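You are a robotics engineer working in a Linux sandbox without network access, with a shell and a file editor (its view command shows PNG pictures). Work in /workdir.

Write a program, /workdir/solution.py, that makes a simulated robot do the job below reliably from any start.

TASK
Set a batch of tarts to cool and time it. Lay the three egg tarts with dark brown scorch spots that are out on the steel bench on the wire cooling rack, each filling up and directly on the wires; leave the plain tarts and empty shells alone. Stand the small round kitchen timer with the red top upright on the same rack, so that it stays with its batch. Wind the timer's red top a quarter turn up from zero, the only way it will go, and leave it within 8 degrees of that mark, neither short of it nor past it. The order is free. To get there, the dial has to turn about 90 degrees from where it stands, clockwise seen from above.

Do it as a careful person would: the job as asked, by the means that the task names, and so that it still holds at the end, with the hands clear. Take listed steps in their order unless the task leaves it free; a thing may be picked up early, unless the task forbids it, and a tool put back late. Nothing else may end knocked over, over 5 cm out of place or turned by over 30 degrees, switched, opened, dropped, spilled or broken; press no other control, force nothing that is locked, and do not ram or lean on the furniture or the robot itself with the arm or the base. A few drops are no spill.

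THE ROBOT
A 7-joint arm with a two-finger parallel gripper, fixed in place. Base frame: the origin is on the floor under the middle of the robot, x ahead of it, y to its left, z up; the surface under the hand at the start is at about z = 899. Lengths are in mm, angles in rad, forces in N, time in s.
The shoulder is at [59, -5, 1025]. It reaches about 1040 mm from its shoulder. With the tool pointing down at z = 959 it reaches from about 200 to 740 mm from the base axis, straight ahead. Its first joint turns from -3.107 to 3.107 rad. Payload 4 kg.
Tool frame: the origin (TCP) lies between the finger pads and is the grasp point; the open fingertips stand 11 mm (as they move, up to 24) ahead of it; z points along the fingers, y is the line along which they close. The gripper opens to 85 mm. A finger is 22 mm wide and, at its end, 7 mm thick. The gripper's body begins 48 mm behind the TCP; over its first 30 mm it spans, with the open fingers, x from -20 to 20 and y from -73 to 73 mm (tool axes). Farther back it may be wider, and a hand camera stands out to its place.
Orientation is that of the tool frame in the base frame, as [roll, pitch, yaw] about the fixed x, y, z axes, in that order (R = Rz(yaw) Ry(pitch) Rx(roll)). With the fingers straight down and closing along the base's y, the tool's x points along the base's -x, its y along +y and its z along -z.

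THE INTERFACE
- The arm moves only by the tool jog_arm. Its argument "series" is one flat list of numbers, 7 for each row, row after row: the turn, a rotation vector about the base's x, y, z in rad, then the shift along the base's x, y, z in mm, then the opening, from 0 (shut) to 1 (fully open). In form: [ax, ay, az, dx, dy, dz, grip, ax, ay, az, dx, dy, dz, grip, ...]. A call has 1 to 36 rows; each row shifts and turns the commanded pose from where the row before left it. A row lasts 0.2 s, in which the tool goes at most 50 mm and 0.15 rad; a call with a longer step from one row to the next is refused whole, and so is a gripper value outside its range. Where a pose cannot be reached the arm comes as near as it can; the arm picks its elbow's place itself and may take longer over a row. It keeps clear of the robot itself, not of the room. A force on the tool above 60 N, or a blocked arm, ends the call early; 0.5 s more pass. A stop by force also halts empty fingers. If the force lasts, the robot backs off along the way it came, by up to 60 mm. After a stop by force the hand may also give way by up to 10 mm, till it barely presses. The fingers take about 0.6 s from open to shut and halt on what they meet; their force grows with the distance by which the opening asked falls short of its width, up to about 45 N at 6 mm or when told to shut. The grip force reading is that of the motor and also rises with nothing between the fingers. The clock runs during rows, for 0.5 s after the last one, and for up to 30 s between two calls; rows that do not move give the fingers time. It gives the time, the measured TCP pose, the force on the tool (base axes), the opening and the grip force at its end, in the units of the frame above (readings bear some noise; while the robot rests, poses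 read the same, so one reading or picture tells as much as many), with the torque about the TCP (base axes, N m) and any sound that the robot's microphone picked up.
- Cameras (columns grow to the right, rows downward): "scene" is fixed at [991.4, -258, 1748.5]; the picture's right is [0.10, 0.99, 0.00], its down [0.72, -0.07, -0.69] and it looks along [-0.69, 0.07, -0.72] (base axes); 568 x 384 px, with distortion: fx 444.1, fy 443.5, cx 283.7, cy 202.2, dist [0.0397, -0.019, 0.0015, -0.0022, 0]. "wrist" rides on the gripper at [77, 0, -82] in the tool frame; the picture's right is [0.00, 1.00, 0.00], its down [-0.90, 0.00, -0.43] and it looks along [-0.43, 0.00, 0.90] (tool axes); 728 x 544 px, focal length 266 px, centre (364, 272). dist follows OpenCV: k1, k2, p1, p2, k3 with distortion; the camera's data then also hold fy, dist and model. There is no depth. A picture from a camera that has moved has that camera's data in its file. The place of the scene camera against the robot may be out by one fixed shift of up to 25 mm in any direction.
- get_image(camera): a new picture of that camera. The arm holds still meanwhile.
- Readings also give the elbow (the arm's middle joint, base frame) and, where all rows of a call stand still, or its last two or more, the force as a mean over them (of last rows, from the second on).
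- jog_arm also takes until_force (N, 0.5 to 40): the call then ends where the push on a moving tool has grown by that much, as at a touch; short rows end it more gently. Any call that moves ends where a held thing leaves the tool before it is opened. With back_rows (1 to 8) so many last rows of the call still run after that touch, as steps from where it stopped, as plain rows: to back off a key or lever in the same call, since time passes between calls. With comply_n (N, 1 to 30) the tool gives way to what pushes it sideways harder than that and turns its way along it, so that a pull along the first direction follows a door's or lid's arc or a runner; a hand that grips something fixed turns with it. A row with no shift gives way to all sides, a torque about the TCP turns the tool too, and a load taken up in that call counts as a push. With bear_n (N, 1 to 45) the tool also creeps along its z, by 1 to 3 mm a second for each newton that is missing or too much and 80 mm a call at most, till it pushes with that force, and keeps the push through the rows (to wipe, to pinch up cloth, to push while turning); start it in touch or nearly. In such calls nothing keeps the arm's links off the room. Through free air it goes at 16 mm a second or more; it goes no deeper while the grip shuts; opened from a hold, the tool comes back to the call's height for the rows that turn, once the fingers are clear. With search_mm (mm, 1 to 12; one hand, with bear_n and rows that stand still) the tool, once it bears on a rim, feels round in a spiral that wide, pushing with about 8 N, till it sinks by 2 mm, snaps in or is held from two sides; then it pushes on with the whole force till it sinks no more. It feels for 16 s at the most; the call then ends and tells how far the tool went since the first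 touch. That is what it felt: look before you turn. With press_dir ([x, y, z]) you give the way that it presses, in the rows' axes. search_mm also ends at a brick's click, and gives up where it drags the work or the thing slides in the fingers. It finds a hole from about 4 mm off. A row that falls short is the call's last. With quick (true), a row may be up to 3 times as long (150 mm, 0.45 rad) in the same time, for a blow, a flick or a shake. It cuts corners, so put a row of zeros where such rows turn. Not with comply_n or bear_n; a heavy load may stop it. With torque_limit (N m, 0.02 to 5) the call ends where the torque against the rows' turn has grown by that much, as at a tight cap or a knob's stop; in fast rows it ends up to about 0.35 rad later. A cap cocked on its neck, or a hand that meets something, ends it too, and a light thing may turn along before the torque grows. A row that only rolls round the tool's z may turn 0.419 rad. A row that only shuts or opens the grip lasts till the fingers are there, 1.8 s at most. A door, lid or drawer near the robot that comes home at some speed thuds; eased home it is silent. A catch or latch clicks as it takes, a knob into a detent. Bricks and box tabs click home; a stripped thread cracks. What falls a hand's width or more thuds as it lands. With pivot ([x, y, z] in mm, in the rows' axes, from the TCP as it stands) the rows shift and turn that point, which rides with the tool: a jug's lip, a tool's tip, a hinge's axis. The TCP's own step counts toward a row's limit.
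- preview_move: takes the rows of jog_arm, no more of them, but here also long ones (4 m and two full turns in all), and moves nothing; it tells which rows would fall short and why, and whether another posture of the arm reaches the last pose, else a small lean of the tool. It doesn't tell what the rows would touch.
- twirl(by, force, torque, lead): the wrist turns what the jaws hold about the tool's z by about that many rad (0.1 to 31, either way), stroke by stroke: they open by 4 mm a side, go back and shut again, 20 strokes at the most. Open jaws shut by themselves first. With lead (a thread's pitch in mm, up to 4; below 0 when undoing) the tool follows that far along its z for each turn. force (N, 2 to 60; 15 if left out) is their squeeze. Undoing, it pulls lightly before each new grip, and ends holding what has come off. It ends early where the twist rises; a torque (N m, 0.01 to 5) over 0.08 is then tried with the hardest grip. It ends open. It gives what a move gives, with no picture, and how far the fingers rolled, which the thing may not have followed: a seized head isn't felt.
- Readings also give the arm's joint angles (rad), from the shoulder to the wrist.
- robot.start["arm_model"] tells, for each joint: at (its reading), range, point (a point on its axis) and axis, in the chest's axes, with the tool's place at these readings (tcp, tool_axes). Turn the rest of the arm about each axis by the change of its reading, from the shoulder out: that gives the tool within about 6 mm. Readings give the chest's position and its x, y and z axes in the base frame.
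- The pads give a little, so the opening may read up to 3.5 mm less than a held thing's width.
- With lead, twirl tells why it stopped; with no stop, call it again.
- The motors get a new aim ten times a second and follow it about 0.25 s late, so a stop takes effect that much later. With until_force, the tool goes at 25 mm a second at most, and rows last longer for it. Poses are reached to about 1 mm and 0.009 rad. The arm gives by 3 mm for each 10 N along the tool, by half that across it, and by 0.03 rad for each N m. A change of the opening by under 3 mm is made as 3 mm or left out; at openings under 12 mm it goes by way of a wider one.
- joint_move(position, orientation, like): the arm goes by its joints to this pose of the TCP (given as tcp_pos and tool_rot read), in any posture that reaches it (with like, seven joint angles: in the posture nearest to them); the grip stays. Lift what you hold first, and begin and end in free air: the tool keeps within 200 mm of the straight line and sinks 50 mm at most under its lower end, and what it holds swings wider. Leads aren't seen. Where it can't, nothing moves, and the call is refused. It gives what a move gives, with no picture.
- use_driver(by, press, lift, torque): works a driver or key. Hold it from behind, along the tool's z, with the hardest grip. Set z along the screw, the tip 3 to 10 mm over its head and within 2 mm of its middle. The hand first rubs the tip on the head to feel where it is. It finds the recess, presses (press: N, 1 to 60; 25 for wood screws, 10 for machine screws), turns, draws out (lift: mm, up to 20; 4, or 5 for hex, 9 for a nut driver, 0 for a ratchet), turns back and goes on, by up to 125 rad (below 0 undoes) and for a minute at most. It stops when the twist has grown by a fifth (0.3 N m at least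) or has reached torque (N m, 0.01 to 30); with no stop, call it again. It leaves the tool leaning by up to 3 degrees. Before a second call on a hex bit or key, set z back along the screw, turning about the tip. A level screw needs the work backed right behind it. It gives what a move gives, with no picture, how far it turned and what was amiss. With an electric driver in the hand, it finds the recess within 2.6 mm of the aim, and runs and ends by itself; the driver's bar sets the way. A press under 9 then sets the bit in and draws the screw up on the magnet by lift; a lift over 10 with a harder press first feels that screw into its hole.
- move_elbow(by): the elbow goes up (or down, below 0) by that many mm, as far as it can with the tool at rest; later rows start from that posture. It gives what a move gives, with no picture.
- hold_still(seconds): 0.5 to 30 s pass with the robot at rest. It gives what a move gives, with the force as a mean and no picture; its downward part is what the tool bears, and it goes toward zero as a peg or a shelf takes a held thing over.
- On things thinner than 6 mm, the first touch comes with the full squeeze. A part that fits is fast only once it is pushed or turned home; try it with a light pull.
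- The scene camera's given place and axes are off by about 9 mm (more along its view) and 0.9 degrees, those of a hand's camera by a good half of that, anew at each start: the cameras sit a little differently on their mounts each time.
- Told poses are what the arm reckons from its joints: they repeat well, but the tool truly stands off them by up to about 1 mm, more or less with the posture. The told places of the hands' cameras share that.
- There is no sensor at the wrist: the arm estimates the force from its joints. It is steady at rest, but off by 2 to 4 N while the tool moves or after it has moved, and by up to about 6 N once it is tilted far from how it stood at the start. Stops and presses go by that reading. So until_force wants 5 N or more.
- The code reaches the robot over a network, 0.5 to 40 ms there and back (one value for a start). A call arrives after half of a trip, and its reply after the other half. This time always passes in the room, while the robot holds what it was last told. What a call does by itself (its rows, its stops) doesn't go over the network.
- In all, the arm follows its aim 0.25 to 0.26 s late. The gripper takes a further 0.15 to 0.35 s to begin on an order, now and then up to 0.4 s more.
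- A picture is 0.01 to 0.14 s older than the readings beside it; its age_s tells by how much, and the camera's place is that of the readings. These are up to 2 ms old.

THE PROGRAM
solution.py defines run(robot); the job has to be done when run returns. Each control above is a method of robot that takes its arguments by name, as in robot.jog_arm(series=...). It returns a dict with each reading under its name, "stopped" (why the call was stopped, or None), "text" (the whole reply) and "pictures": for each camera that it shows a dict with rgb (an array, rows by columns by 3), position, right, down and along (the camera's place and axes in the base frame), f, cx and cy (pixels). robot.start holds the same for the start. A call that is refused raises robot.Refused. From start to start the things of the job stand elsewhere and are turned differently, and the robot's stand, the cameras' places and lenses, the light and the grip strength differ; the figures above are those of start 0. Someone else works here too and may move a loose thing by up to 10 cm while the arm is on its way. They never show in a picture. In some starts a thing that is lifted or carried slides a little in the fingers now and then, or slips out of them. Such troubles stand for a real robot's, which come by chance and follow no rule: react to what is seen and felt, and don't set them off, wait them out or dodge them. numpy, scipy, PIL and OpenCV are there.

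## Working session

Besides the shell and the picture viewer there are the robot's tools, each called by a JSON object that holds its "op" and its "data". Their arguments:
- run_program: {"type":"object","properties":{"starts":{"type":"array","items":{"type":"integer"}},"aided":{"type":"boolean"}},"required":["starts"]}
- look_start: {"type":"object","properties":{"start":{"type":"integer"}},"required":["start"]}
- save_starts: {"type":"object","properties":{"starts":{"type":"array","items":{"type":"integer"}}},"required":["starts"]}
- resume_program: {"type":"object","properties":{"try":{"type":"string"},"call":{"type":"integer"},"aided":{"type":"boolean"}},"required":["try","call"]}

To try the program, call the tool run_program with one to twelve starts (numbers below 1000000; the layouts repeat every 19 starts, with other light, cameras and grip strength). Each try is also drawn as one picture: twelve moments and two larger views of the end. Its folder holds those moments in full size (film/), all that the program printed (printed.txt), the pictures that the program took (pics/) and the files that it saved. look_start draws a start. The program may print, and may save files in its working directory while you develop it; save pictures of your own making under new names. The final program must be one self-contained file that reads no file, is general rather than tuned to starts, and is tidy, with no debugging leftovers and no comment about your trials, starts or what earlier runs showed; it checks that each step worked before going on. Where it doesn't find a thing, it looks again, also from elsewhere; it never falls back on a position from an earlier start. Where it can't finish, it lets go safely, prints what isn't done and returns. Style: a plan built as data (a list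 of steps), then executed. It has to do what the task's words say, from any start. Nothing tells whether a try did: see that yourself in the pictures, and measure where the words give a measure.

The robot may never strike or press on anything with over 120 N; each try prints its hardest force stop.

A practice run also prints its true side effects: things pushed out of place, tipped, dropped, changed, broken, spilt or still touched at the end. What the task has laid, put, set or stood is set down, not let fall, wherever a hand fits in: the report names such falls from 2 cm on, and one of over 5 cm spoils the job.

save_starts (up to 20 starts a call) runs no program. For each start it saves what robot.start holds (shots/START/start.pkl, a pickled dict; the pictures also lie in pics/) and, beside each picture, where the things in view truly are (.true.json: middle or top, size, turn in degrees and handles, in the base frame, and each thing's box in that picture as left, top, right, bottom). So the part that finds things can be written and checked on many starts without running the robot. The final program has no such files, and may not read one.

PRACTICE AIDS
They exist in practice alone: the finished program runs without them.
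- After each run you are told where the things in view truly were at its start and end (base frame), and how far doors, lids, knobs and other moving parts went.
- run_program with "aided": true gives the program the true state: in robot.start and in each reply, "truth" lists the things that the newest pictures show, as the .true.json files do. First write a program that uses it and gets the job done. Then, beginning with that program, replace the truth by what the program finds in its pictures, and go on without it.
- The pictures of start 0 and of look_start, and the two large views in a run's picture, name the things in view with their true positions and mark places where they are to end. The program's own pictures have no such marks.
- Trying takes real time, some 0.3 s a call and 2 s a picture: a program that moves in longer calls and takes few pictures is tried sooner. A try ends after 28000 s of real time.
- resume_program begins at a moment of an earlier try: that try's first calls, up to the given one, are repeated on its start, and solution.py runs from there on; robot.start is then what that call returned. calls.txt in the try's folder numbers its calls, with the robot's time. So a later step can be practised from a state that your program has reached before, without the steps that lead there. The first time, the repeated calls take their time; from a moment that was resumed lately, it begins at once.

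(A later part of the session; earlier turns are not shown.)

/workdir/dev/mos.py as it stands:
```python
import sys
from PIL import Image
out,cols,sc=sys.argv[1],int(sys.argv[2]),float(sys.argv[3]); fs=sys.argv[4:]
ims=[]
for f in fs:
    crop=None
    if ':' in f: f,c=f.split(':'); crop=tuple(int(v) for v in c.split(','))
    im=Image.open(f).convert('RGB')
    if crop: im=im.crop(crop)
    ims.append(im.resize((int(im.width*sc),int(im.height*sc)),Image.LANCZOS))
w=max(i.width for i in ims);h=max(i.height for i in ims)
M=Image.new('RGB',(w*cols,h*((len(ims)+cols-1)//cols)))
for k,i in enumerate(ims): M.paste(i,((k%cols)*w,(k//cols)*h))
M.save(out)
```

```bash
cd /workdir && cat dev/p1_vision.py
```

```text
# ---------------------------------------------------------------------------------------------
# Seeing
# ---------------------------------------------------------------------------------------------

class View:
    """A wrist picture with the pose of the camera and of the hand."""

    def __init__(self, picture, tcp, axes, gap, mount_shift):
        self.rgb = picture["rgb"].astype(np.float32)
        self.grey = self.rgb.mean(axis=2)
        self.f, self.centre = picture["f"], np.array([picture["cx"], picture["cy"]]) - 0.5
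        self.axes = np.column_stack([picture["right"], picture["down"], picture["along"]])
        self.told_origin = np.asarray(picture["position"], float)
        self.tcp, self.tool, self.gap = tcp, axes, gap
        self.set_mount(mount_shift)

    def set_mount(self, shift):
        """Applies the camera's offset from its told place and works out what the hand hides."""
        self.origin = self.told_origin + self.axes @ shift
        free = np.ones(self.grey.shape, np.uint8)
        for box in hand_boxes(self.gap):
            corners = self.project(box_points(box) @ self.tool.T + self.tcp)
            cv2.fillConvexPoly(free, cv2.convexHull(corners.round().astype(np.int32)), 0)
        self.free = cv2.erode(free, np.ones((5, 5), np.uint8), borderValue=0).astype(np.float32)
        self.colour = self._balanced()

    def _balanced(self):
        """The picture with its colour cast taken out, judged by the greyish pixels."""
        top, low = self.rgb.max(axis=2), self.rgb.min(axis=2)
        greyish = (self.free > 0) & (low > 0.65 * top) & (low > 50) & (top < 245)
        if greyish.sum() < 1000:
            return self.rgb
        cast = np.median(self.rgb[greyish] / self.grey[greyish][:, None], axis=0)
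        fade = np.clip((255 - low) / 25, 0, 1)[..., None]      # burnt-out pixels have no cast
        return self.rgb / (1 + (cast - 1) * fade)

    def project(self, points):
        local = (points - self.origin) @ self.axes
        return self.centre + self.f * local[..., :2] / np.maximum(local[..., 2:], 1.0)

    def at(self, image, points):
        """Values of an image of this view at points of the room."""
        return sample(image, self.project(points))


def sample(image, pixels):
    grid = pixels.astype(np.float32).reshape(-1, pixels.shape[-2], 2)
    values = cv2.remap(image, grid, None, cv2.INTER_LINEAR, borderValue=0)
    return values.reshape(pixels.shape[:-1] + image.shape[2:])


def level_grid(centre, half, step, z):
    """A square of level points; the first index runs along x, the second along y."""
    ticks = np.arange(-half, half + step / 2, step)
    x, y = np.meshgrid(centre[0] + ticks, centre[1] + ticks, indexing="ij")
    return np.stack([x, y, np.full_like(x, z)], axis=-1)


def calibrate_mount(views):
    """Finds the camera's shift (camera axes) that lays the pad outline on the open fingers."""
    view = views[0]
    points, outward = [], []
    for (start, end, out), side in itertools.product(PAD_EDGES, (-1, 1)):
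        points.append(np.linspace(start, end, 8) * [1, side, 1])
        outward.append(np.tile(out, (8, 1)) * [1, side, 1])
    origin = np.mean([v.tool.T @ (v.told_origin - v.tcp) for v in views], axis=0)
    axes = np.mean([v.tool.T @ v.axes for v in views], axis=0)
    points, outward = (np.vstack(points) - origin) @ axes, np.vstack(outward) @ axes
    mean = np.mean([v.grey for v in views], axis=0)
    mean = (mean / np.median(mean)).astype(np.float32)

    def contrast(shifts, image, width):
        def pixels(local):
            return view.centre + view.f * local[..., :2] / local[..., 2:]
        local = points - shifts[:, None]
        inner, outer = (sample(image, pixels(local + s * width * outward)) for s in (-1, 1))
        return np.sqrt(np.maximum(outer - inner, 0) + 0.02).mean(axis=1)

    shifts = box_points(((-18, -18, -36), (18, 18, 36)), (25, 25, 37))
    soft = cv2.GaussianBlur(mean, (0, 0), 1.5)
    shift = shifts[np.argmax(contrast(shifts, soft, 1.2))]
    sharp = cv2.GaussianBlur(mean, (0, 0), 0.7)
    for reach in (3.0, 1.0, 0.3):
        shifts = shift + box_points(((-reach,) * 3, (reach,) * 3), (13, 13, 13))
        shift = shifts[np.argmax(contrast(shifts, sharp, 0.4))]
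    return shift


def colour_mask(view, kind, level=PLAIN):
    """Pixels as golden as a tart, or as red as the timer's top, from a level of saturation on."""
    r, g, b = cv2.split(cv2.GaussianBlur(view.colour, (0, 0), 0.8))
    hue = (g - b) / np.maximum(r - b, 1)
    if kind is TIMER:
        return ((r - g > np.maximum(level * (r + 10), 25)) & (hue < 0.33)).astype(np.float32)
    return ((r - b > np.maximum(level * (r + 10), 18)) & (hue > 0.3) & (hue < 1.15)).astype(np.float32)


def round_patches(view, kind, floor):
    """Rough feet of the round patches in a picture that have the colour and size of a kind."""
    step = 3.0
    grid = level_grid(view.origin, 660, step, floor + kind.face)
    free = view.at(view.free, grid)
    radius = np.linalg.norm(level_grid((0, 0), 60, step, 0), axis=-1) / kind.radius
    disc, ring = radius < 0.85, (radius > 1.15) & (radius < 1.45)

    def share(image, zone):
        return cv2.filter2D(image, -1, (zone / zone.sum()).astype(np.float32))

    masks = [view.at(colour_mask(view, kind, level) * view.free, grid) for level in (PALE, STRONG)]
    free_ring = np.maximum(share(free, ring), 0.3)
    score = np.max([share(mask, disc) - share(mask, ring) / free_ring for mask in masks], axis=0)
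    score[share(free, radius < 1.0) < 0.85] = 0
    score = cv2.GaussianBlur(score, (0, 0), 1.5)
    peaks = (score > 0.5) & (score == ndimage.maximum_filter(score, 17))
    return [point - kind.face * UP for point in grid[peaks]]


def fit_outline(view, kind, foot, height_doubt):
    """Fits a thing's shape to its outline. Returns its foot and the share of outline that fits."""
    r, g, b = cv2.split(view.colour)
    chroma = cv2.GaussianBlur(r - (g if kind is TIMER else b), (0, 0), 0.7)
    shape = kind.shape()
    normals = np.array([heading(angle)[:2] for angle in np.linspace(0, 2 * np.pi, 60, endpoint=False)])
    expected, foot = foot[2], np.array(foot, float)
    for window in (10.0, 6.0, 4.0, 3.0):
        rim = shape[np.argmax(view.project(shape + foot) @ normals.T, axis=0)] + foot
        pixels = view.project(rim)
        scale = view.f / ((rim - view.origin) @ view.axes[:, 2]).mean()
        offsets = np.linspace(-1, 1, 41) * max(window * scale, 2.5)
        line = pixels[:, None] + offsets[:, None] * normals[:, None]
        drop = sample(chroma, line - 0.7 * normals[:, None]) - sample(chroma, line + 0.7 * normals[:, None])
        edge = offsets[np.argmax(drop * np.hanning(61)[10:-10], axis=1)] / scale
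        seen = (sample(view.free, line).min(axis=1) > 0.5) & (drop.max(axis=1) > 5)
        if seen.sum() < 12:
            return foot, 0.0
        slopes = ((view.project(rim + np.eye(3)[:, None]) - pixels) * normals).sum(axis=2).T / scale
        change = np.zeros(3)
        for _ in range(6):
            weight = seen / (1 + ((edge - slopes @ change) / (0.25 * window)) ** 2)
            pull = np.array([1e-3, 1e-3, 4.0 / height_doubt ** 2])
            change = np.linalg.solve(slopes.T * weight @ slopes + np.diag(pull),
                                     slopes.T @ (weight * edge) + pull * (expected - foot[2]) * UP)
        foot += change
    return foot, float(np.mean(seen & (np.abs(edge - slopes @ change) < 2.0)))


def scorched_share(view, foot):
    """The share of a tart's top that is far darker and browner than the rest of it."""
    grid = level_grid(foot, 30, 1.0, foot[2] + TART.face)
    inside = (flat_distance(grid, foot) < 29) & (view.at(view.free, grid) > 0.5)
    if inside.sum() < 500:
        return 0.0
    r, g, b = view.at(view.colour, grid)[inside].T
    return float(np.mean((g < 0.55 * np.median(g)) & (g / (r + 1) < 0.8 * np.median(g / (r + 1)))))


def find_tipped_tart(views, around, support):
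    """The middle of a tart that lies on its side near a point, and the way its filling faces; or None."""
    masks = [colour_mask(view, TART) * view.free for view in views]
    shape = TART.shape()[::6] - TART.height / 2 * UP

    def middle(x, lean):
        return np.array([x[0], x[1], support(x) + (TIPPED_MIDDLE if lean else TART.height / 2)])

    def mismatch(x, lean):
        points = Rotation.from_rotvec(lean * heading(x[2] / 30 + np.pi / 2)).apply(shape) + middle(x, lean)
        shared, joint = 0.0, 1.0
        for view, mask in zip(views, masks):
            hull = cv2.convexHull((16 * view.project(points)).astype(np.int32))
            inside = cv2.fillConvexPoly(np.zeros(mask.shape, np.uint8), hull, 1, shift=4)
            near = cv2.polylines(inside.copy(), [hull], True, 1, 24, shift=4)
            shared += mask[inside > 0].sum()
            joint += view.free[inside > 0].sum() + mask[near > inside].sum()
        return 1 - shared / joint

    def fit(guess, lean):
        options = {"initial_simplex": guess + np.vstack([np.zeros(3), 5 * np.eye(3)]), "maxfev": 50}
        return optimize.minimize(mismatch, guess, (lean,), method="Nelder-Mead", options=options)

    grid = level_grid(around, 170, 3.0, support(around) + TIPPED_MIDDLE + 5)
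    golden = cv2.GaussianBlur(np.mean([v.at(m, grid) for v, m in zip(views, masks)], axis=0), (0, 0), 5)
    patches = grid[(golden > 0.3) & (golden == ndimage.maximum_filter(golden, 21))]
    for patch in sorted(patches, key=lambda point: flat_distance(point, around))[:4]:
        guesses = [np.append((patch - 9 * heading(yaw))[:2], 30 * yaw) for yaw in np.arange(16) * np.pi / 8]
        guesses.sort(key=lambda guess: mismatch(guess, TIPPED_LEAN))
        tipped = min((fit(guess, TIPPED_LEAN) for guess in guesses[:3]), key=lambda result: result.fun)
        standing = fit(patch * [1, 1, 0], 0.0)
        if tipped.fun < min(0.3, 0.8 * standing.fun):
            return middle(tipped.x, TIPPED_LEAN), tipped.x[2] / 30
    return None


@dataclass
class Rack:
    """Middle of the rack's top, and the direction across it that leads away from the robot."""
    centre: np.ndarray
    yaw: float

    def point(self, along, across):
        return self.centre + along * heading(self.yaw + np.pi / 2) + across * heading(self.yaw)

    def margin(self, points):
        """How far points lie inside the rack's frame."""
        axes = np.column_stack([heading(self.yaw + np.pi / 2), heading(self.yaw)])
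        return (RACK_HALF - np.abs((points - self.centre) @ axes)).min(axis=-1)


def sharp_cells(view, grid):
    """The cells of a level grid that a picture shows, and shows finely enough to tell wires."""
    rays = grid - view.origin
    cell_per_pixel = np.abs(rays @ view.axes[:, 2]) ** 1.5 / np.sqrt(np.abs(rays[..., 2])) / view.f
    return (view.at(view.free, grid) > 0.99) & (cell_per_pixel < 2.3)


def wire_evidence(views, grid):
    """Per cell of a 2 mm grid: above 0 where there is fine texture, below 0 where it is smooth."""
    total, count = np.zeros(grid.shape[:2], np.float32), np.zeros(grid.shape[:2], np.float32)
    for view in views:
        grey = view.at(cv2.GaussianBlur(view.grey, (0, 0), 0.6), grid)
        local = cv2.GaussianBlur(grey, (0, 0), 1.8)
        detail = cv2.GaussianBlur(np.abs(grey - local) / (local + 30), (0, 0), 1.8)
        coloured = view.at(colour_mask(view, TART) + colour_mask(view, TIMER), grid) > 0.2
        texture = np.clip(np.log((detail + 1e-4) / 0.016), -1, 1)
        burnt_out = local > np.where(texture > 0, 250, 238)
        seen = ndimage.minimum_filter(sharp_cells(view, grid) & ~coloured, 7) & ~burnt_out
        total += seen * texture
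        count += seen
    return total / np.maximum(count, 1)


def find_rack(views, around, half, known=None):
    """The pose where a frame of the rack's size holds the most wires; None if they do not fill it.

    A pose that is known already is kept unless the pictures clearly speak against it."""
    grid = level_grid(around, half, 2.0, around[2])
    evidence = wire_evidence(views, grid)
    coarse = cv2.blur(evidence, (3, 3))[::3, ::3]
    middle = (len(coarse) - 1) / 2

    def worth(rack):
        return float((evidence * np.clip(rack.margin(grid) / 2 + 0.5, 0, 1)).sum()) / RACK_HALF.prod()

    best, found = -np.inf, None
    for yaw in np.radians(np.arange(0, 180, 2.0)):
        turn = np.array([[np.cos(yaw), -np.sin(yaw)], [np.sin(yaw), np.cos(yaw)]])
        turned = ndimage.affine_transform(coarse, turn, middle - turn @ [middle, middle], order=1)
        score = ndimage.uniform_filter(turned, (RACK_HALF[::-1] / 3).round().astype(int), mode="constant")
        cell = np.unravel_index(np.argmax(score), score.shape)
        if score[cell] > best:
            offset = 6.0 * turn @ (np.array(cell) - middle)
            best, found = score[cell], Rack(around + np.append(offset, 0), yaw)
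    found.yaw += np.pi * (np.cos(found.yaw - azimuth(found.centre)) < 0)

    def nudged(x):
        return Rack(found.centre + [x[0], x[1], 0], wrap(found.yaw + x[2] / 200))

    start = np.vstack([np.zeros(3), 5 * np.eye(3)])
    found = nudged(optimize.minimize(lambda x: -worth(nudged(x)), start[0], method="Nelder-Mead",
                                     options={"initial_simplex": start, "xatol": 0.5, "maxfev": 80}).x)
    if known is not None and worth(found) < worth(known) + 0.04:
        return known
    return found if np.mean(evidence[found.margin(grid) > 0] > 0) > 0.72 else None


def rack_has_moved(view, rack):
    """Whether a close view shows bare bench inside the rack's frame, or wires outside it."""
    grid = level_grid(rack.centre, 290, 2.0, rack.centre[2])
    evidence, margin = wire_evidence([view], grid), rack.margin(grid)
    bare = 4.0 * np.sum((evidence < 0) & (margin > 12))
    stray = 4.0 * np.sum((evidence > 0) & (margin < -12) & (margin > -45))
    return bare > 1800 or stray > 4000


def bench_direction(views, rack):
    """The direction from the bench's front to its back, from the straight edges in view."""
    grid = level_grid(rack.centre, 700, 2.5, rack.centre[2])
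    votes = np.zeros(90)
    for view in views:
        grey = cv2.GaussianBlur(view.at(view.grey, grid), (0, 0), 1.5)
        gx, gy = np.gradient(grey)
        use = ndimage.minimum_filter(sharp_cells(view, grid), 11) & (rack.margin(grid) < -15)
        use &= (flat_distance(grid, SHOULDER) > 300) & (np.hypot(gx, gy) > 2.5)
        votes += np.bincount(np.degrees(np.arctan2(gy, gx)[use]).round().astype(int) % 90, minlength=90)
    angle = np.radians(np.argmax(ndimage.gaussian_filter1d(votes, 1.5, mode="wrap")))
    return rack.yaw + wrap(4 * (angle - rack.yaw)) / 4


def clutter_points(view, around, floor):
    """Places near a point where something coloured lies: tongs, a board, a brush, food."""
    grid = level_grid(around, 120, 4.0, floor + 18)
    mask = (colour_mask(view, TART, STRONG) + colour_mask(view, TIMER)) * view.free
    return grid[view.at(mask, grid) > 0.5]


def unwrap_side(view, foot):
    """The timer's side as a strip (height by bearing), and how squarely each bearing is seen."""
    bearing, height = np.meshgrid(np.radians(BEARINGS), SIDE_HEIGHTS)
    points = foot + np.stack([30.8 * np.cos(bearing), 30.8 * np.sin(bearing), height], axis=-1)
    facing = np.cos(bearing[0] - np.arctan2(*(view.origin - foot)[1::-1]))
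    weight = np.maximum(facing - 0.62, 0) * (view.at(view.free, points).min(axis=0) > 0.5)
    return view.at(view.colour, points), weight


def read_side(views, feet):
    """The pattern of the timer's scale and its weights, by bearing from the red index line.

    Also gives the bearing of that line in degrees. None if the line is not in the pictures."""
    pattern, redness, weights = 0.0, 0.0, 1e-6
    for view, foot in zip(views, feet):
        strip, weight = unwrap_side(view, foot)
        band = strip[SIDE_HEIGHTS > 35].mean(axis=2)
        shade = ndimage.gaussian_filter1d(band, 14, axis=1, mode="wrap")
        pattern = pattern + weight ** 2 * np.clip((band - shade) / (shade + 10), -0.5, 0.2)
        r, g, b = strip[SIDE_HEIGHTS < 31].mean(axis=0).T
        red = (r - g - 0.5 * np.abs(g - b)) / (r + g + 30)
        redness = redness + weight ** 2 * (red - ndimage.median_filter(red, 61, mode="wrap"))
        weights = weights + weight ** 2
    redness = ndimage.gaussian_filter1d(redness / weights * (weights > 0.002), 3, mode="wrap")
    index = int(np.argmax(redness))
    if redness[index] < 0.04:
        return None
    return np.roll(pattern / weights, -index, axis=1), np.roll(np.sqrt(weights), -index), BEARINGS[index]


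def dial_turn(before, after):
    """Degrees by which the scale has gone clockwise past the index line, and how well it matches."""
    turns, matches = np.arange(-20, 360), []
    for turn in turns:
        pattern, weight = np.roll(before[0], -turn, axis=1), np.roll(before[1], -turn) * after[1]
        power = np.sqrt((weight * pattern ** 2).sum() * (weight * after[0] ** 2).sum())
        matches.append((weight * pattern * after[0]).sum() / (power + 1e-9))
    return turns[np.argmax(matches)] * BEARINGS[1], max(matches)
```

```bash
cd /workdir && ls runs | tail -30; ls runs/*041* | head -40
```

```text
038_start17
038_start5
039_start3106
039_start3107
039_start3108
039_start3109
039_start3110
039_start3111
039_start3112
039_start3113
039_start3114
039_start3115
039_start3116
039_start3117
040_start13
041_start323761
041_start41808
041_start452127
041_start585494
041_start665691
041_start781318
041_start817595
041_start865435
041_start926996
041_start929349
042_start41808
042_start781318
042_start817595
043_start781318
044_start781318
runs/041_start323761:
calls.txt
film
film.png
pics
printed.txt
solution.py

runs/041_start41808:
calls.txt
film
film.png
pics
printed.txt
solution.py

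runs/041_start452127:
calls.txt
film
film.png
pics
printed.txt
solution.py

runs/041_start585494:
calls.txt
film
film.png
pics
printed.txt
solution.py

runs/041_start665691:
calls.txt
film
film.png
pics
printed.txt
solution.py
```

```bash
cd /workdir && for s in 781318 817595 41808; do echo == $s; cat runs/041_start$s/printed.txt; ls runs/041_start$s/pics | tr '\n' ' ' | cut -c1-1200; echo; done; sed -n 1,80p runs/041_start781318/calls.txt | cut -c1-160
```

```text
== 781318
find the rack, the tarts and the timer: done
put a tart on the rack: done
put a timer on the rack: the rack has moved
put a timer on the rack: the timer is not between the fingers
put a timer on the rack: done
put a tart on the rack: done
put a tart on the rack: done
wind the timer: done
check the rack with the hand clear: done
Done; the dial reads 88 degrees.
000_scene.json 000_scene.png 000_wrist.json 000_wrist.png 005_wrist.json 005_wrist.png 007_wrist.json 007_wrist.png 010_wrist.json 010_wrist.png 012_wrist.json 012_wrist.png 015_wrist.json 015_wrist.png 017_wrist.json 017_wrist.png 020_wrist.json 020_wrist.png 023_wrist.json 023_wrist.png 027_wrist.json 027_wrist.png 029_wrist.json 029_wrist.png 033_wrist.json 033_wrist.png 042_wrist.json 042_wrist.png 050_wrist.json 050_wrist.png 053_wrist.json 053_wrist.png 055_wrist.json 055_wrist.png 059_wrist.json 059_wrist.png 068_wrist.json 068_wrist.png 080_wrist.json 080_wrist.png 083_wrist.json 083_wrist.png 085_wrist.json 085_wrist.png 087_wrist.json 087_wrist.png 092_wrist.json 092_wrist.png 095_wrist.json 095_wrist.png 098_wrist.json 098_wrist.png 108_wrist.json 108_wrist.png 110_wrist.json 110_wrist.png 113_wrist.json 113_wrist.png 116_wrist.json 116_wrist.png 125_wrist.json 125_wrist.png 131_wrist.json 131_wrist.png 134_wrist.json 134_wrist.png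 136_wrist.json 136_wrist.png 139_wrist.json 139_wrist.png 147_wrist.json 147_wrist.png 154_wrist.json 154_wrist.png 156_wrist.json 156_wrist.png 159_wrist.json 159_wrist.png 162_wrist.json 162_wrist.png 170_wrist.json 170_wrist.png 176_wrist.j

== 817595
find the rack, the tarts and the timer: done
put a timer on the rack: the timer is not between the fingers
put a timer on the rack: the rack has moved
put a timer on the rack: done
put a tart on the rack: done
put a tart on the rack: done
put a tart on the rack: done
wind the timer: done
check the rack with the hand clear: done
Done; the dial reads 87 degrees.
000_scene.json 000_scene.png 000_wrist.json 000_wrist.png 005_wrist.json 005_wrist.png 007_wrist.json 007_wrist.png 010_wrist.json 010_wrist.png 012_wrist.json 012_wrist.png 015_wrist.json 015_wrist.png 017_wrist.json 017_wrist.png 020_wrist.json 020_wrist.png 022_wrist.json 022_wrist.png 026_wrist.json 026_wrist.png 038_wrist.json 038_wrist.png 041_wrist.json 041_wrist.png 043_wrist.json 043_wrist.png 047_wrist.json 047_wrist.png 055_wrist.json 055_wrist.png 066_wrist.json 066_wrist.png 070_wrist.json 070_wrist.png 072_wrist.json 072_wrist.png 075_wrist.json 075_wrist.png 077_wrist.json 077_wrist.png 083_wrist.json 083_wrist.png 085_wrist.json 085_wrist.png 089_wrist.json 089_wrist.png 097_wrist.json 097_wrist.png 104_wrist.json 104_wrist.png 107_wrist.json 107_wrist.png 109_wrist.json 109_wrist.png 112_wrist.json 112_wrist.png 121_wrist.json 121_wrist.png 127_wrist.json 127_wrist.png 130_wrist.json 130_wrist.png 132_wrist.json 132_wrist.png 135_wrist.json 135_wrist.png 144_wrist.json 144_wrist.png 150_wrist.json 150_wrist.png 153_wrist.json 153_wrist.png 155_wrist.json 155_wrist.png 158_wrist.json 158_wrist.png 160_wrist.json 160_wrist.png 163_wrist.json 163_wrist.png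 169_wrist.j

== 41808
find the rack, the tarts and the timer: done
put a tart on the rack: done
put a timer on the rack: the rack has moved
put a timer on the rack: done
put a tart on the rack: stopped in row 3: the force on the tool changed by as much as was asked; the commanded pose now lies on the row's line, as far along as the tool got
put a tart on the rack: stopped in row 3: the force on the tool changed by as much as was asked; the commanded pose now lies on the row's line, as far along as the tool got
put a tart on the rack: stopped in row 3: the force on the tool changed by as much as was asked; the commanded pose now lies on the row's line, as far along as the tool got
put a tart on the rack: stopped in row 3: the force on the tool changed by as much as was asked; the commanded pose now lies on the row's line, as far along as the tool got
put a tart on the rack: stopped in row 3: the force on the tool changed by as much as was asked; the commanded pose now lies on the row's line, as far along as the tool got
put a tart on the rack: stopped in row 3: the force on the tool changed by as much as was asked; the commanded pose now lies on the row's line, as far along as the tool got
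put a tart on the rack: stopped in row 3: the force on the tool changed by as much as was asked; the commanded pose now lies on the row's line, as far along as the tool got
put a tart on the rack: stopped in row 3: the force on the tool changed by as much as was asked; the commanded pose now lies on the row's line, as far along as the tool got
wind the timer: done
check the rack with the hand clear: done
put a tart on the rack: stopped in row 3: the force on the tool changed by as much as was asked; the commanded pose now lies on the row's line, as far along as the tool got
put a tart on the rack: stopped in row 3: the force on the tool changed by as much as was asked; the commanded pose now lies on the row's line, as far along as the tool got
put a tart on the rack: stopped in row 3: the force on the tool changed by as much as was asked; the commanded pose now lies on the row's line, as far along as the tool got
put a tart on the rack: stopped in row 3: the force on the tool changed by as much as was asked; the commanded pose now lies on the row's line, as far along as the tool got
put a tart on the rack: stopped in row 3: the force on the tool changed by as much as was asked; the commanded pose now lies on the row's line, as far along as the tool got
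put a tart on the rack: stopped in row 3: the force on the tool changed by as much as was asked; the commanded pose now lies on the row's line, as far along as the tool got
put a tart on the rack: stopped in row 3: the force on the tool changed by as much as was asked; the commanded pose now lies on the row's line, as far along as the tool got
put a tart on the rack: stopped in row 3: the force on the tool changed by as much as was asked; the commanded pose now lies on the row's line, as far along as the tool got
wind the timer: done
check the rack with the hand clear: done
put a tart on the rack: stopped in row 3: the force on the tool changed by as much as was asked; the commanded pose now lies on the row's line, as far along as the tool got
put a tart on the rack: stopped in row 3: the force on the tool changed by as much as was asked; the commanded pose now lies on the row's line, as far along as the tool got
put a tart on the rack: stopped in row 3: the force on the tool changed by as much as was asked; the commanded pose now lies on the row's line, as far along as the tool got
put a tart on the rack: stopped in row 3: the force on the tool changed by as much as was asked; the commanded pose now lies on the row's line, as far along as the tool got
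put a tart on the rack: stopped in row 3: the force on the tool changed by as much as was asked; the commanded pose now lies on the row's line, as far along as the tool got
put a tart on the rack: stopped in row 3: the force on the tool changed by as much as was asked; the commanded pose now lies on the row's line, as far along as the tool got
put a tart on the rack: stopped in row 3: the force on the tool changed by as much as was asked; the commanded pose now lies on the row's line, as far along as the tool got
put a tart on the rack: stopped in row 3: the force on the tool changed by as much as was asked; the commanded pose now lies on the row's line, as far along as the tool got
wind the timer: done
check the rack with the hand clear: done
NOT DONE: 2 tart(s) not on the rack
000_scene.json 000_scene.png 000_wrist.json 000_wrist.png 005_wrist.json 005_wrist.png 007_wrist.json 007_wrist.png 010_wrist.json 010_wrist.png 012_wrist.json 012_wrist.png 015_wrist.json 015_wrist.png 017_wrist.json 017_wrist.png 020_wrist.json 020_wrist.png 022_wrist.json 022_wrist.png 026_wrist.json 026_wrist.png 034_wrist.json 034_wrist.png 043_wrist.json 043_wrist.png 046_wrist.json 046_wrist.png 048_wrist.json 048_wrist.png 052_wrist.json 052_wrist.png 061_wrist.json 061_wrist.png 073_wrist.json 073_wrist.png 076_wrist.json 076_wrist.png 078_wrist.json 078_wrist.png 080_wrist.json 080_wrist.png 086_wrist.json 086_wrist.png 088_wrist.json 088_wrist.png 090_wrist.json 090_wrist.png 094_wrist.json 094_wrist.png 096_wrist.json 096_wrist.png 098_wrist.json 098_wrist.png 101_wrist.json 101_wrist.png 103_wrist.json 103_wrist.png 105_wrist.json 105_wrist.png 108_wrist.json 108_wrist.png 110_wrist.json 110_wrist.png 113_wrist.json 113_wrist.png 121_wrist.json 121_wrist.png 128_wrist.json 128_wrist.png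 131_wrist.json 131_wrist.png 134_wrist.json 134_wrist.png 142_wrist.json 142_wrist.png 144_wrist.json 144_wrist.png 147_wrist.json 147_wrist.png 155_wrist.json 155_wrist.png 157_wrist.j

1 1.2 s jog_arm
2 14.4 s joint_move
3 15.1 s jog_arm
4 15.1 s get_image
5 17.9 s jog_arm
6 17.9 s get_image
7 20.7 s jog_arm
8 20.7 s get_image
9 23.5 s jog_arm
10 23.5 s get_image
11 26.2 s jog_arm
12 26.2 s get_image
13 29.0 s jog_arm
14 29.0 s get_image
15 35.8 s jog_arm
16 35.8 s get_image
17 37.2 s jog_arm
18 38.5 s jog_arm
19 38.5 s get_image
20 39.9 s jog_arm
21 41.1 s jog_arm
22 41.1 s get_image
23 42.9 s jog_arm
24 42.9 s get_image
25 44.3 s jog_arm
26 46.6 s jog_arm
27 46.6 s get_image
28 47.8 s jog_arm
29 48.5 s jog_arm
30 49.2 s jog_arm
31 51.7 s jog_arm
32 53.2 s jog_arm
33 56.7 s jog_arm
34 56.7 s get_image
35 58.5 s jog_arm
36 59.6 s jog_arm
37 60.3 s jog_arm
38 62.0 s jog_arm
39 63.7 s jog_arm
40 67.0 s joint_move
41 67.0 s get_image
42 71.5 s jog_arm
43 71.5 s get_image
44 73.1 s jog_arm
45 73.1 s get_image
46 74.3 s jog_arm
47 76.8 s jog_arm
48 76.8 s get_image
49 78.0 s jog_arm
50 78.7 s jog_arm
51 79.4 s jog_arm
52 81.9 s jog_arm
53 83.8 s jog_arm
54 88.3 s jog_arm
55 88.3 s get_image
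56 92.7 s jog_arm
57 93.8 s jog_arm
58 95.0 s jog_arm
59 96.1 s jog_arm
60 96.8 s jog_arm
61 98.5 s jog_arm
62 99.2 s jog_arm
63 99.9 s jog_arm
64 103.8 s jog_arm
65 103.8 s get_image
66 107.5 s jog_arm
67 107.5 s get_image
68 110.2 s jog_arm
69 110.2 s get_image
70 112.8 s jog_arm
71 112.8 s get_image
72 114.8 s jog_arm
73 115.5 s jog_arm
74 120.3 s jog_arm
75 120.3 s get_image
76 122.0 s jog_arm
77 122.0 s get_image
78 123.1 s jog_arm
79 125.4 s jog_arm
80 125.4 s get_image
```

```bash
cd /workdir && grep -l "not between" runs/*/printed.txt | while read f; do d=$(dirname $f); echo $d $(grep -h "CARRY_LIFT.* =" $d/solution.py | head -1 | cut -c1-40) $(grep -c "timer is not between" $f) $(grep -c "tart is not between" $f); done; ls runs | wc -l; grep -h "left the tool" runs/*/dbg.txt | cut -c1-200 | tail -40
```

```text
runs/012_start45 CARRY_LIFTS = (38.0, 60.0, 92.0) # foo 0 2
runs/021_start45 CARRY_LIFTS = (38.0, 60.0, 92.0) # foo 1 0
runs/021_start47 CARRY_LIFTS = (38.0, 60.0, 92.0) # foo 1 0
runs/034_start58 CARRY_LIFTS = (38.0, 60.0, 92.0) # foo 0 1
runs/034_start59 CARRY_LIFTS = (38.0, 60.0, 92.0) # foo 1 0
runs/038_start5 CARRY_LIFTS = (38.0, 60.0, 92.0) # foo 1 0
runs/041_start452127 CARRY_LIFTS = (38.0, 60.0, 92.0) # foo 0 1
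runs/041_start781318 CARRY_LIFTS = (38.0, 60.0, 92.0) # foo 1 0
runs/041_start817595 CARRY_LIFTS = (38.0, 60.0, 92.0) # foo 1 0
117
  51.7    ! t 51.7 stopped in row 6: the held thing left the tool; the commande [ 477.5 -173.6  970.5] [0.1, -1.5, 1.1] gap 50.5 sq 0.1
  43.2    ! t 43.2 stopped in row 1: the held thing left the tool; the commande [ 283.1 -314.   934.4] [0.2, 0.8, -0.6] gap 61.1 sq 1.0
 138.2    ! t 138.2 stopped in row 1: the held thing left the tool; the commande [ 359.  -497.1  935.3] [-1.1, 1.1, 1.8] gap 60.4 sq 6.7
  44.0    ! t 44.0 stopped in row 1: the held thing left the tool; the commande [ 537.9 -363.4  924.3] [0.4, 1.1, 0.0] gap 58.3 sq 1.4
  44.5    ! t 44.5 stopped in row 1: the held thing left the tool; the commande [ 537.9 -363.3  924.1] [0.5, 1.1, 0.1] gap 58.3 sq 1.5
  55.6    ! t 55.6 stopped in row 6: the held thing left the tool; the commande [ 465.7 -223.2  938.9] [-0.2, 1.1, 2.2] gap 63.5 sq 3.7
 111.7    ! t 111.7 stopped in row 6: the held thing left the tool; the commande [569.7  44.9 934.8] [-1.3, 0.2, 4.3] gap 64.0 sq 3.1
 126.7    ! t 126.7 stopped in row 8: the held thing left the tool; the commande [ 354.8 -372.   969.2] [-0.6, 1.2, -2.2] gap 64.0 sq 2.0
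  51.9    ! t 51.9 stopped in row 6: the held thing left the tool; the commande [ 282.2 -483.7  942.1] [1.7, -2.8, 0.4] gap 64.0 sq 2.8
 113.0    ! t 113.0 stopped in row 1: the held thing left the tool; the commande [  39.2 -636.1  926.1] [1.2, -2.8, -0.6] gap 64.0 sq 2.2
 102.8    ! t 102.8 stopped in row 1: the held thing left the tool; the commande [  26.8 -681.7  922.1] [1.3, 2.1, 1.3] gap 72.5 sq 0.1
 104.5    ! t 104.5 stopped in row 1: the held thing left the tool; the commande [  26.7 -681.7  925.7] [1.2, 2.8, -0.4] gap 62.8 sq 14.8
 105.5    ! t 105.5 stopped in row 4: the held thing left the tool; the commande [  26.5 -681.5  925.4] [1.5, 2.5, 0.0] gap 64.4 sq 1.0
  87.8    ! t 87.8 stopped in row 9: the held thing left the tool; the commande [ 464.9 -172.4  960.9] [-0.9, -0.9, 1.0] gap 62.8 sq 0.1
 137.0    ! t 137.0 stopped in row 10: the held thing left the tool; the command [ 606.5 -169.2  980.5] [1.1, 0.6, 2.5] gap 45.6 sq 0.3
 138.6    ! t 138.6 stopped in row 6: the held thing left the tool; the commande [ 410.5 -160.5  947.4] [1.7, -1.5, 3.2] gap 64.3 sq 2.8
  73.8    ! t 73.8 stopped in row 1: the held thing left the tool; the commande [ 223.8 -647.8  920.7] [0.0, 0.2, -1.0] gap 69.6 sq 14.8
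 105.8    ! t 105.8 stopped in row 1: the held thing left the tool; the commande [  61.5 -703.5  921.6] [0.1, 0.5, -2.0] gap 64.5 sq 1.0
 108.1    ! t 108.1 stopped in row 6: the held thing left the tool; the commande [ 208.2 -301.4  936.1] [-1.2, -1.1, 2.1] gap 63.6 sq 2.7
 125.6    ! t 125.6 stopped in row 1: the held thing left the tool; the commande [543.9  60.  917.1] [-0.4, -0.7, -0.6] gap 63.9 sq 1.1
  52.6    ! t 52.6 stopped in row 6: the held thing left the tool; the commande [ 503.1 -226.5  950. ] [-0.8, 0.5, 0.2] gap 63.7 sq 3.5
 106.1    ! t 106.1 stopped in row 1: the held thing left the tool; the commande [522.  412.5 919. ] [0.2, -2.0, 3.1] gap 64.4 sq 2.9
  53.5    ! t 53.5 stopped in row 6: the held thing left the tool; the commande [ 465.1 -227.1  937.2] [-0.6, 1.5, 1.0] gap 64.0 sq 2.0
 145.9    ! t 145.9 stopped in row 1: the held thing left the tool; the commande [  19.3 -667.5  923.5] [1.5, -0.5, 0.1] gap 70.3 sq 16.1
  54.2    ! t 54.2 stopped in row 6: the held thing left the tool; the commande [ 466.4 -225.7  938. ] [-3.0, 0.0, 0.5] gap 63.9 sq 2.9
 137.5    ! t 137.5 stopped in row 1: the held thing left the tool; the commande [  18.4 -666.1  927.3] [-2.0, -3.8, -1.4] gap 63.9 sq 2.2
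  58.9    ! t 58.9 stopped in row 6: the held thing left the tool; the commande [ 448.4 -180.8  943.4] [0.4, 0.8, 1.5] gap 63.9 sq 2.4
  42.7    ! t 42.7 stopped in row 1: the held thing left the tool; the commande [ 196.5 -671.7  920. ] [-1.7, 3.1, -1.8] gap 64.0 sq 2.1
 104.9    ! t 104.9 stopped in row 1: the held thing left the tool; the commande [643.5 -53.  919.7] [-1.0, 0.6, -0.4] gap 64.0 sq 4.2
 106.6    ! t 106.6 stopped in row 1: the held thing left the tool; the commande [644.3 -51.7 918. ] [1.0, -0.2, 0.3] gap 64.3 sq 0.6
  43.5    ! t 43.5 stopped in row 6: the held thing left the tool; the commande [ 410.  -174.4  947.5] [1.0, -0.7, 0.2] gap 64.0 sq 2.4
  62.9    ! t 62.9 stopped in row 1: the held thing left the tool; the commande [573.1 206.7 928.4] [-1.3, 0.4, 3.8] gap 70.0 sq 13.6
  73.6    ! t 73.6 stopped in row 6: the held thing left the tool; the commande [446.2  59.  946.2] [-1.1, 1.5, 1.5] gap 63.6 sq 3.9
 138.1    ! t 138.1 stopped in row 1: the held thing left the tool; the commande [ 360.4 -495.8  931.4] [0.0, -1.2, 0.0] gap 64.4 sq 3.6
 109.1    ! t 109.1 stopped in row 9: the held thing left the tool; the commande [553.6 131.4 953.4] [0.0, -0.5, -2.3] gap 64.4 sq 1.8
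  94.3    ! t 94.3 stopped in row 1: the held thing left the tool; the commande [350.1 284.7 925.5] [0.7, 0.8, 2.9] gap 64.4 sq 7.0
  95.8    ! t 95.8 stopped in row 1: the held thing left the tool; the commande [349.8 285.  926. ] [-0.5, -0.2, 3.6] gap 63.9 sq 3.7
 104.5    ! t 104.5 stopped in row 1: the held thing left the tool; the commande [  33.6 -654.   919. ] [-0.7, -1.7, 1.7] gap 63.8 sq 8.1
  36.6    ! t 36.6 stopped in row 1: the held thing left the tool; the commande [ 193.5 -637.8  923.6] [0.1, 0.0, -0.1] gap 64.0 sq 1.4
  50.7    ! t 50.7 stopped in row 6: the held thing left the tool; the commande [476.1 205.8 936.2] [-1.6, 1.3, 2.3] gap 63.1 sq 2.5
```

```bash
cd /workdir && python3 dev/mos.py /tmp/m1.png 3 0.8 runs/041_start781318/pics/059_wrist.png runs/041_start781318/pics/068_wrist.png runs/041_start781318/pics/108_wrist.png runs/041_start817595/pics/038_wrist.png runs/041_start817595/pics/055_wrist.png runs/041_start41808/pics/061_wrist.png; cat dev/x_drop.py
```

```text
def _run(robot):
    job=Job(robot); arm=job.arm
    job.survey()
    n=int(abs(job.rack.centre[0]))%2
    for d in DS:
        t=[t for t in job.things if t.kind is TIMER][0]
        sg=1
        grasp=job.pick_up(t)
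        p=job.rack.point(sg*(200+d),30); p[2]=job.bench+job.hang+38
        pose=Pose(p,arm.pose.yaw,grasp.tilt)
        job.carry(TIMER,[pose],25.0)
        arm.grip(70.0); job.held=None; job.lost_at=arm.tcp
        job.recover()
        r=robot.get_image(camera='scene')
        tr=r['truth']; tr=tr['things'] if isinstance(tr,dict) and 'things' in tr else tr
        pts=[np.array(x['middle']) for x in tr if x.get('name') in ('kitchen timer','dial') and 'middle' in x] if isinstance(tr,list) else tr
        print('drop',d,pts,_fmt([t for t in job.things if t.kind is TIMER]))
        execute(job,[Step('timer',job.fetch,(TIMER,),2)])
        if job.missing(TIMER)>0: print('FAILED at',d); break
```

View /tmp/m1.png

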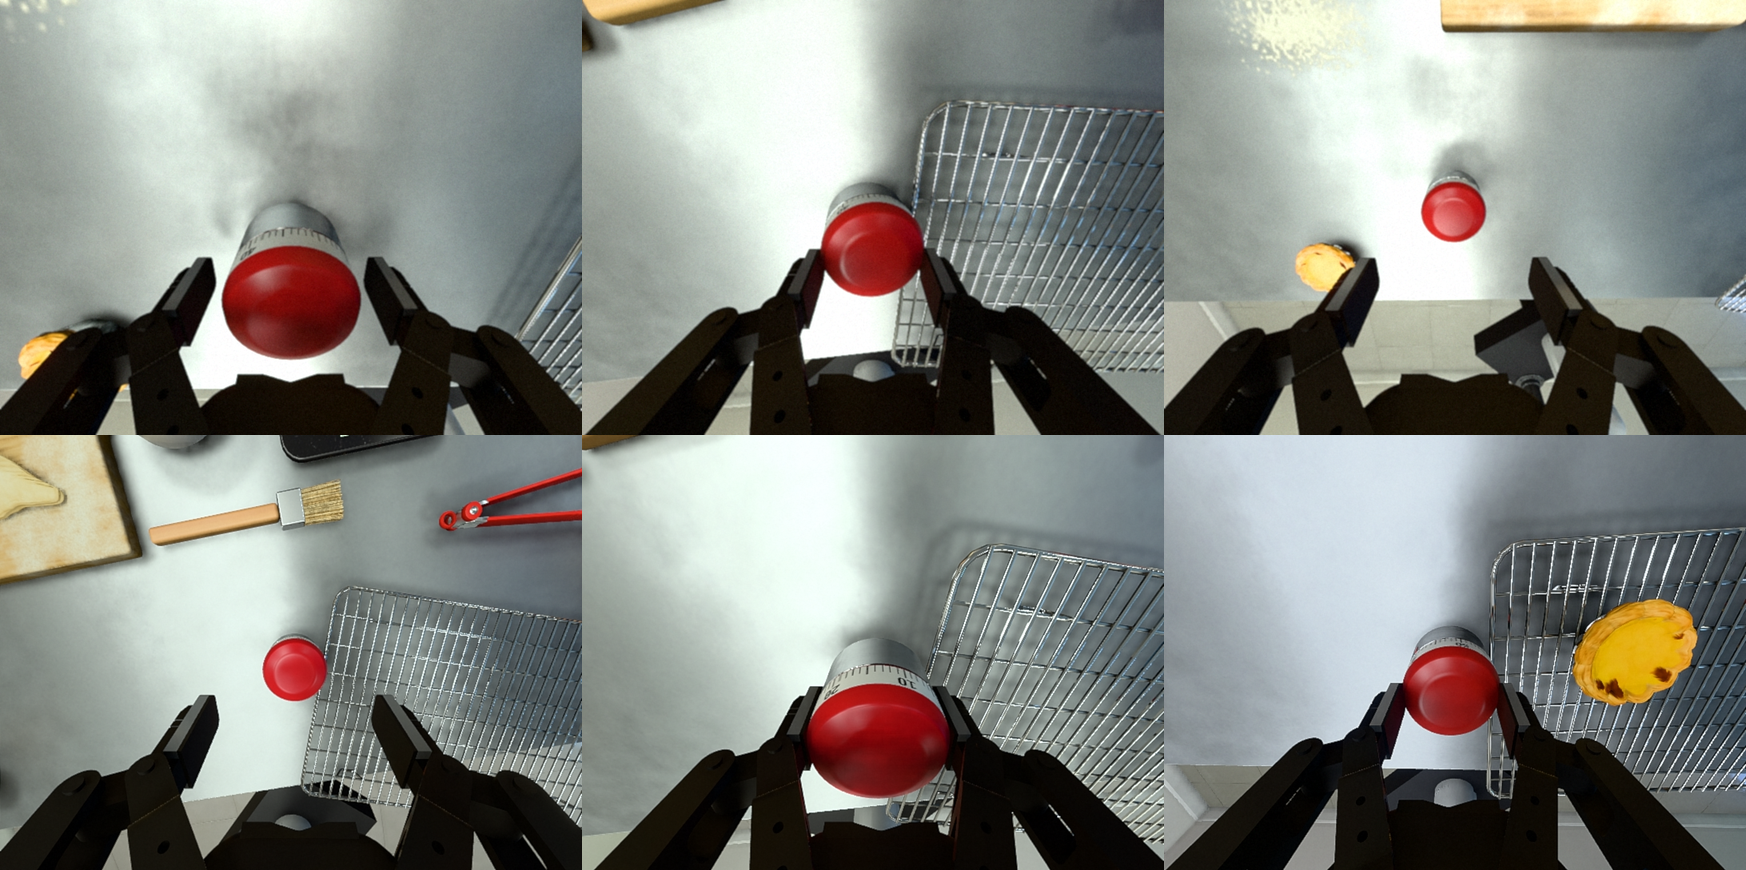

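```bash
cd /workdir && for r in 021_start45 021_start47 034_start59 038_start5; do echo == $r; grep -B9 -A3 "timer is not between" runs/$r/dbg.txt | cut -c1-210; done
```

```text
== 021_start45
 107.4    . choose_way (tart, 0.26) -> (path21 zmax0, P[ 296.  -386.8  942.7] y-59 t15 s0) bench 896.5
 112.4    . rack_has_moved  -> False 
 116.1    . grip (85.00) -> None gap 85.0 sq 0.0 at [ 295.8 -386.2  940.5]
 119.6    . find_rack  -> R[ 370.  -367.2  914.5] -39.2 
 119.6    . inspect_rack () -> None (timer[ 852.4 -117.6  899. ], tart[ 294.3 -387.1  914.5], tart[ 336.1 -492.8  914.5], tart[ 484.9 -310.9  914.5])
 119.6 put a tart on the rack: done
 127.3    . line_up (timer[ 852.4 -117.6  899. ]) -> (timer[ 853.2 -115.1  895.8], P[ 853.2 -115.1  931.8] y-39 t45 s0) bench 896.2
 131.2    . fit timer [ 0.8 -0.7  0.5] q0.75
 133.4    . grip (50.00) -> None gap 61.2 sq 21.0 at [ 852.8 -115.8  931.9]
 137.6 put a timer on the rack: the timer is not between the fingers
 139.5    . grip (85.00) -> None gap 85.0 sq 0.1 at [828.6 -94.8 968.9]
 144.5    . line_up (timer[ 836.1 -102.2  895.8]) -> (timer[ 836.5 -102.4  895.7], P[ 836.5 -102.4  931.7] y-39 t45 s0) bench 896.1
 148.2    . fit timer [ 1.  -0.1  0.5] q0.72
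== 021_start47
  28.8    . find_rack  -> R[ 279.8 -282.9  917. ] -39.0 
  28.8    . bench_direction  -> -0.68 
  28.8    . survey () -> None (tart[544.4  56.  899. ], timer[ 562.5 -140.8  899. ], tart[  10.3 -536.9  899. ], tart[  65.8 -631.2  899. ])
  28.8 find the rack, the tarts and the timer: done
  39.8    . line_up (timer[ 562.5 -140.8  899. ]) -> (timer[ 565.7 -137.6  894.1], P[ 565.7 -137.6  930.1] y-39 t45 s0) bench 894.1
  43.5    . fit timer [ 0.7 -0.2 -0.5] q0.88
  45.4    . grip (50.00) -> None gap 61.3 sq 23.7 at [ 565.2 -137.6  930.1]
  49.6    . choose_way (timer, 0.79) -> (path15 zmax0, P[ 320.2 -315.6  948.1] y-95 t45 s0) bench 894.1
  51.7    ! t 51.7 stopped in row 6: the held thing left the tool; the commande [ 477.5 -173.6  970.5] [0.1, -1.5, 1.1] gap 50.5 sq 0.1
  52.5 put a timer on the rack: the timer is not between the fingers
  54.5    . grip (85.00) -> None gap 85.3 sq 0.0 at [ 478.1 -173.1  970.1]
  60.6    . line_up (timer[ 511.1 -192.8  893.2]) -> (timer[ 511.3 -192.8  894.6], P[ 511.3 -192.8  930.6] y-39 t25 s0) bench 894.1
  64.3    . fit timer [ 0.7 -0.4 -0.8] q0.85
== 034_start59
 112.8    . grip (85.00) -> None gap 84.8 sq 0.1 at [ 242.  -430.8  948. ]
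 116.3    . find_rack  -> R[ 316.8 -415.9  923.5] -42.7 
 116.3    . inspect_rack () -> None (timer[761.3 -95.5 899. ], tart[ 242.  -430.   923.5], tart[ 275.7 -537.1  923.5], tart[ 437.8 -368.1  923.5])
 116.3 put a tart on the rack: done
 123.6    . line_up (timer[761.3 -95.5 899. ]) -> (timer[754.7 -90.4 905.8], P[754.7 -90.4 941.8] y-44 t25 s0) bench 905.5
 127.1    . fit timer [ 0.8 -0.8 -0.7] q0.67
 129.0    . grip (50.00) -> None gap 61.5 sq 34.8 at [755.4 -90.3 941.7]
 134.3    . choose_way (timer, 0.44) -> (path29 zmax22, P[ 355.  -451.2  959.7] y-57 t25 s0) bench 905.5
 137.0    ! t 137.0 stopped in row 10: the held thing left the tool; the command [ 606.5 -169.2  980.5] [1.1, 0.6, 2.5] gap 45.6 sq 0.3
 139.0 put a timer on the rack: the timer is not between the fingers
 140.8    . grip (85.00) -> None gap 84.8 sq 0.1 at [ 607.1 -168.7  980.7]
 145.4    . line_up (timer[ 624.2 -187.7  904.5]) -> (timer[ 623.6 -187.8  905.6], P[ 623.6 -187.8  941.6] y-44 t15 s0) bench 905.4
 149.1    . fit timer [ 0.8 -0.9 -0. ] q0.73
== 038_start5
  35.5    . line_up (timer[415.9 409.5 899. ]) -> (timer[412.  412.5 896.6], P[412.  412.5 932.6] y-7 t0 s0) bench 896.1
  39.0    . fit timer [ 1.1  0.1 -0.1] q0.87
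  41.1    . grip (50.00) -> None gap 62.1 sq 25.9 at [411.9 412.5 934.3]
  50.3    . grip (70.00) -> None gap 70.4 sq 0.0 at [527.8 232.4 972.4]
  52.1    . grip (85.00) -> None gap 85.1 sq 0.0 at [527.8 232.4 972.4]
  53.6 drop 26 [] (timer[529.5 239.5 899.3])
  56.6    . line_up (timer[529.5 239.5 899.3]) -> (timer[531.1 238.9 901.4], P[531.1 238.9 937.4] y-7 t15 s0) bench 898.4
  60.1    . fit timer [ 0.7  0.4 -1.7] q0.68
  62.2    . grip (50.00) -> None gap 70.4 sq 25.5 at [531.5 239.4 940.9]
  62.2 timer: the timer is not between the fingers
  64.9    . grip (85.00) -> None gap 85.1 sq 0.0 at [531.3 239.2 942. ]
  69.8    . line_up (timer[532.7 244.  898.7]) -> (timer[533.1 243.8 901.2], P[533.1 243.8 937.2] y-7 t15 s0) bench 898.9
  73.5    . fit timer [ 1.2 -0.7  0.1] q0.63
```

```bash
cd /workdir && cat dev/ld.py; cat runs/041_start781318/pics/068_wrist.json; cat runs/041_start781318/pics/000_wrist.json
```

```text
import sys,glob,json,pickle,re,numpy as np
from PIL import Image
sys.path.insert(0,'/workdir')
src=''.join(open(f'/workdir/dev/{p}.py').read() for p in ('p0_head','p1_vision','p2_move','p3_job'))
import types
S=types.ModuleType('S'); sys.modules['S']=S; exec(compile(src,'sol','exec'),S.__dict__)
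np.set_printoptions(precision=1,suppress=True,linewidth=180)
def views(run,sel=None):
    L=pickle.load(open(f'/workdir/runs/{run}/views.pkl','rb'))
    F=sorted(f for f in glob.glob(f'/workdir/runs/{run}/pics/*_wrist.png') if not f.endswith('000_wrist.png'))
    mount=next((l['mount'] for l in L if l['mount'] is not None),np.zeros(3))
    for i,(l,f) in enumerate(zip(L,F)):
        if sel and not sel(i,l): continue
        j=json.load(open(f[:-4]+'.json')); j['rgb']=np.array(Image.open(f).convert('RGB'))
        v=S.View(j,l['p'],l['R'],l['gap'],mount); v.file=f; v.i=i; v.t=l['t']; v.bench=l['bench']
        yield v
def first_rack(run):
    f=glob.glob(f'/workdir/runs/{run}/dbg.txt')+glob.glob(f'/workdir/runs/{run}/printed.txt')
    m=re.search(r'find_rack  -> R\[(.*?)\] (\S+)',open(f[0]).read())
    return S.Rack(np.array(m.group(1).split(),float),np.radians(float(m.group(2))))
def shots():
    import os
    for n in sorted(map(int,os.listdir('/workdir/shots'))):
        st=pickle.load(open(f'/workdir/shots/{n}/start.pkl','rb'))
        R=S.Rotation.from_euler('xyz',st['tool_rot']).as_matrix()
        v=S.View(st['pictures']['wrist'],np.array(st['tcp_pos']),R,st['finger_gap'],np.zeros(3))
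        cf=f'/tmp/mount{n}.npy'
        if not os.path.exists(cf): np.save(cf,S.calibrate_mount([v]))
        v.set_mount(np.load(cf)); v.n=n
        v.truth=json.load(open(f'/workdir/shots/{n}/pics/000_wrist.true.json'))['things']
        yield v
{"position": [420.3, -445.1, 1054.7], "right": [-0.7741, -0.6331, -0.0056], "down": [-0.5723, 0.6959, 0.4338], "along": [-0.2707, 0.3389, -0.901], "f": 265.6, "cx": 364.0, "cy": 272.0, "age_s": 0.021}{"position": [278.9, -119.6, 1264.7], "right": [-0.0005, 1.0, -0.0005], "down": [0.9023, 0.0006, 0.4311], "along": [0.4311, -0.0001, -0.9023], "f": 265.6, "cx": 364.0, "cy": 272.0, "age_s": 0.042}
```

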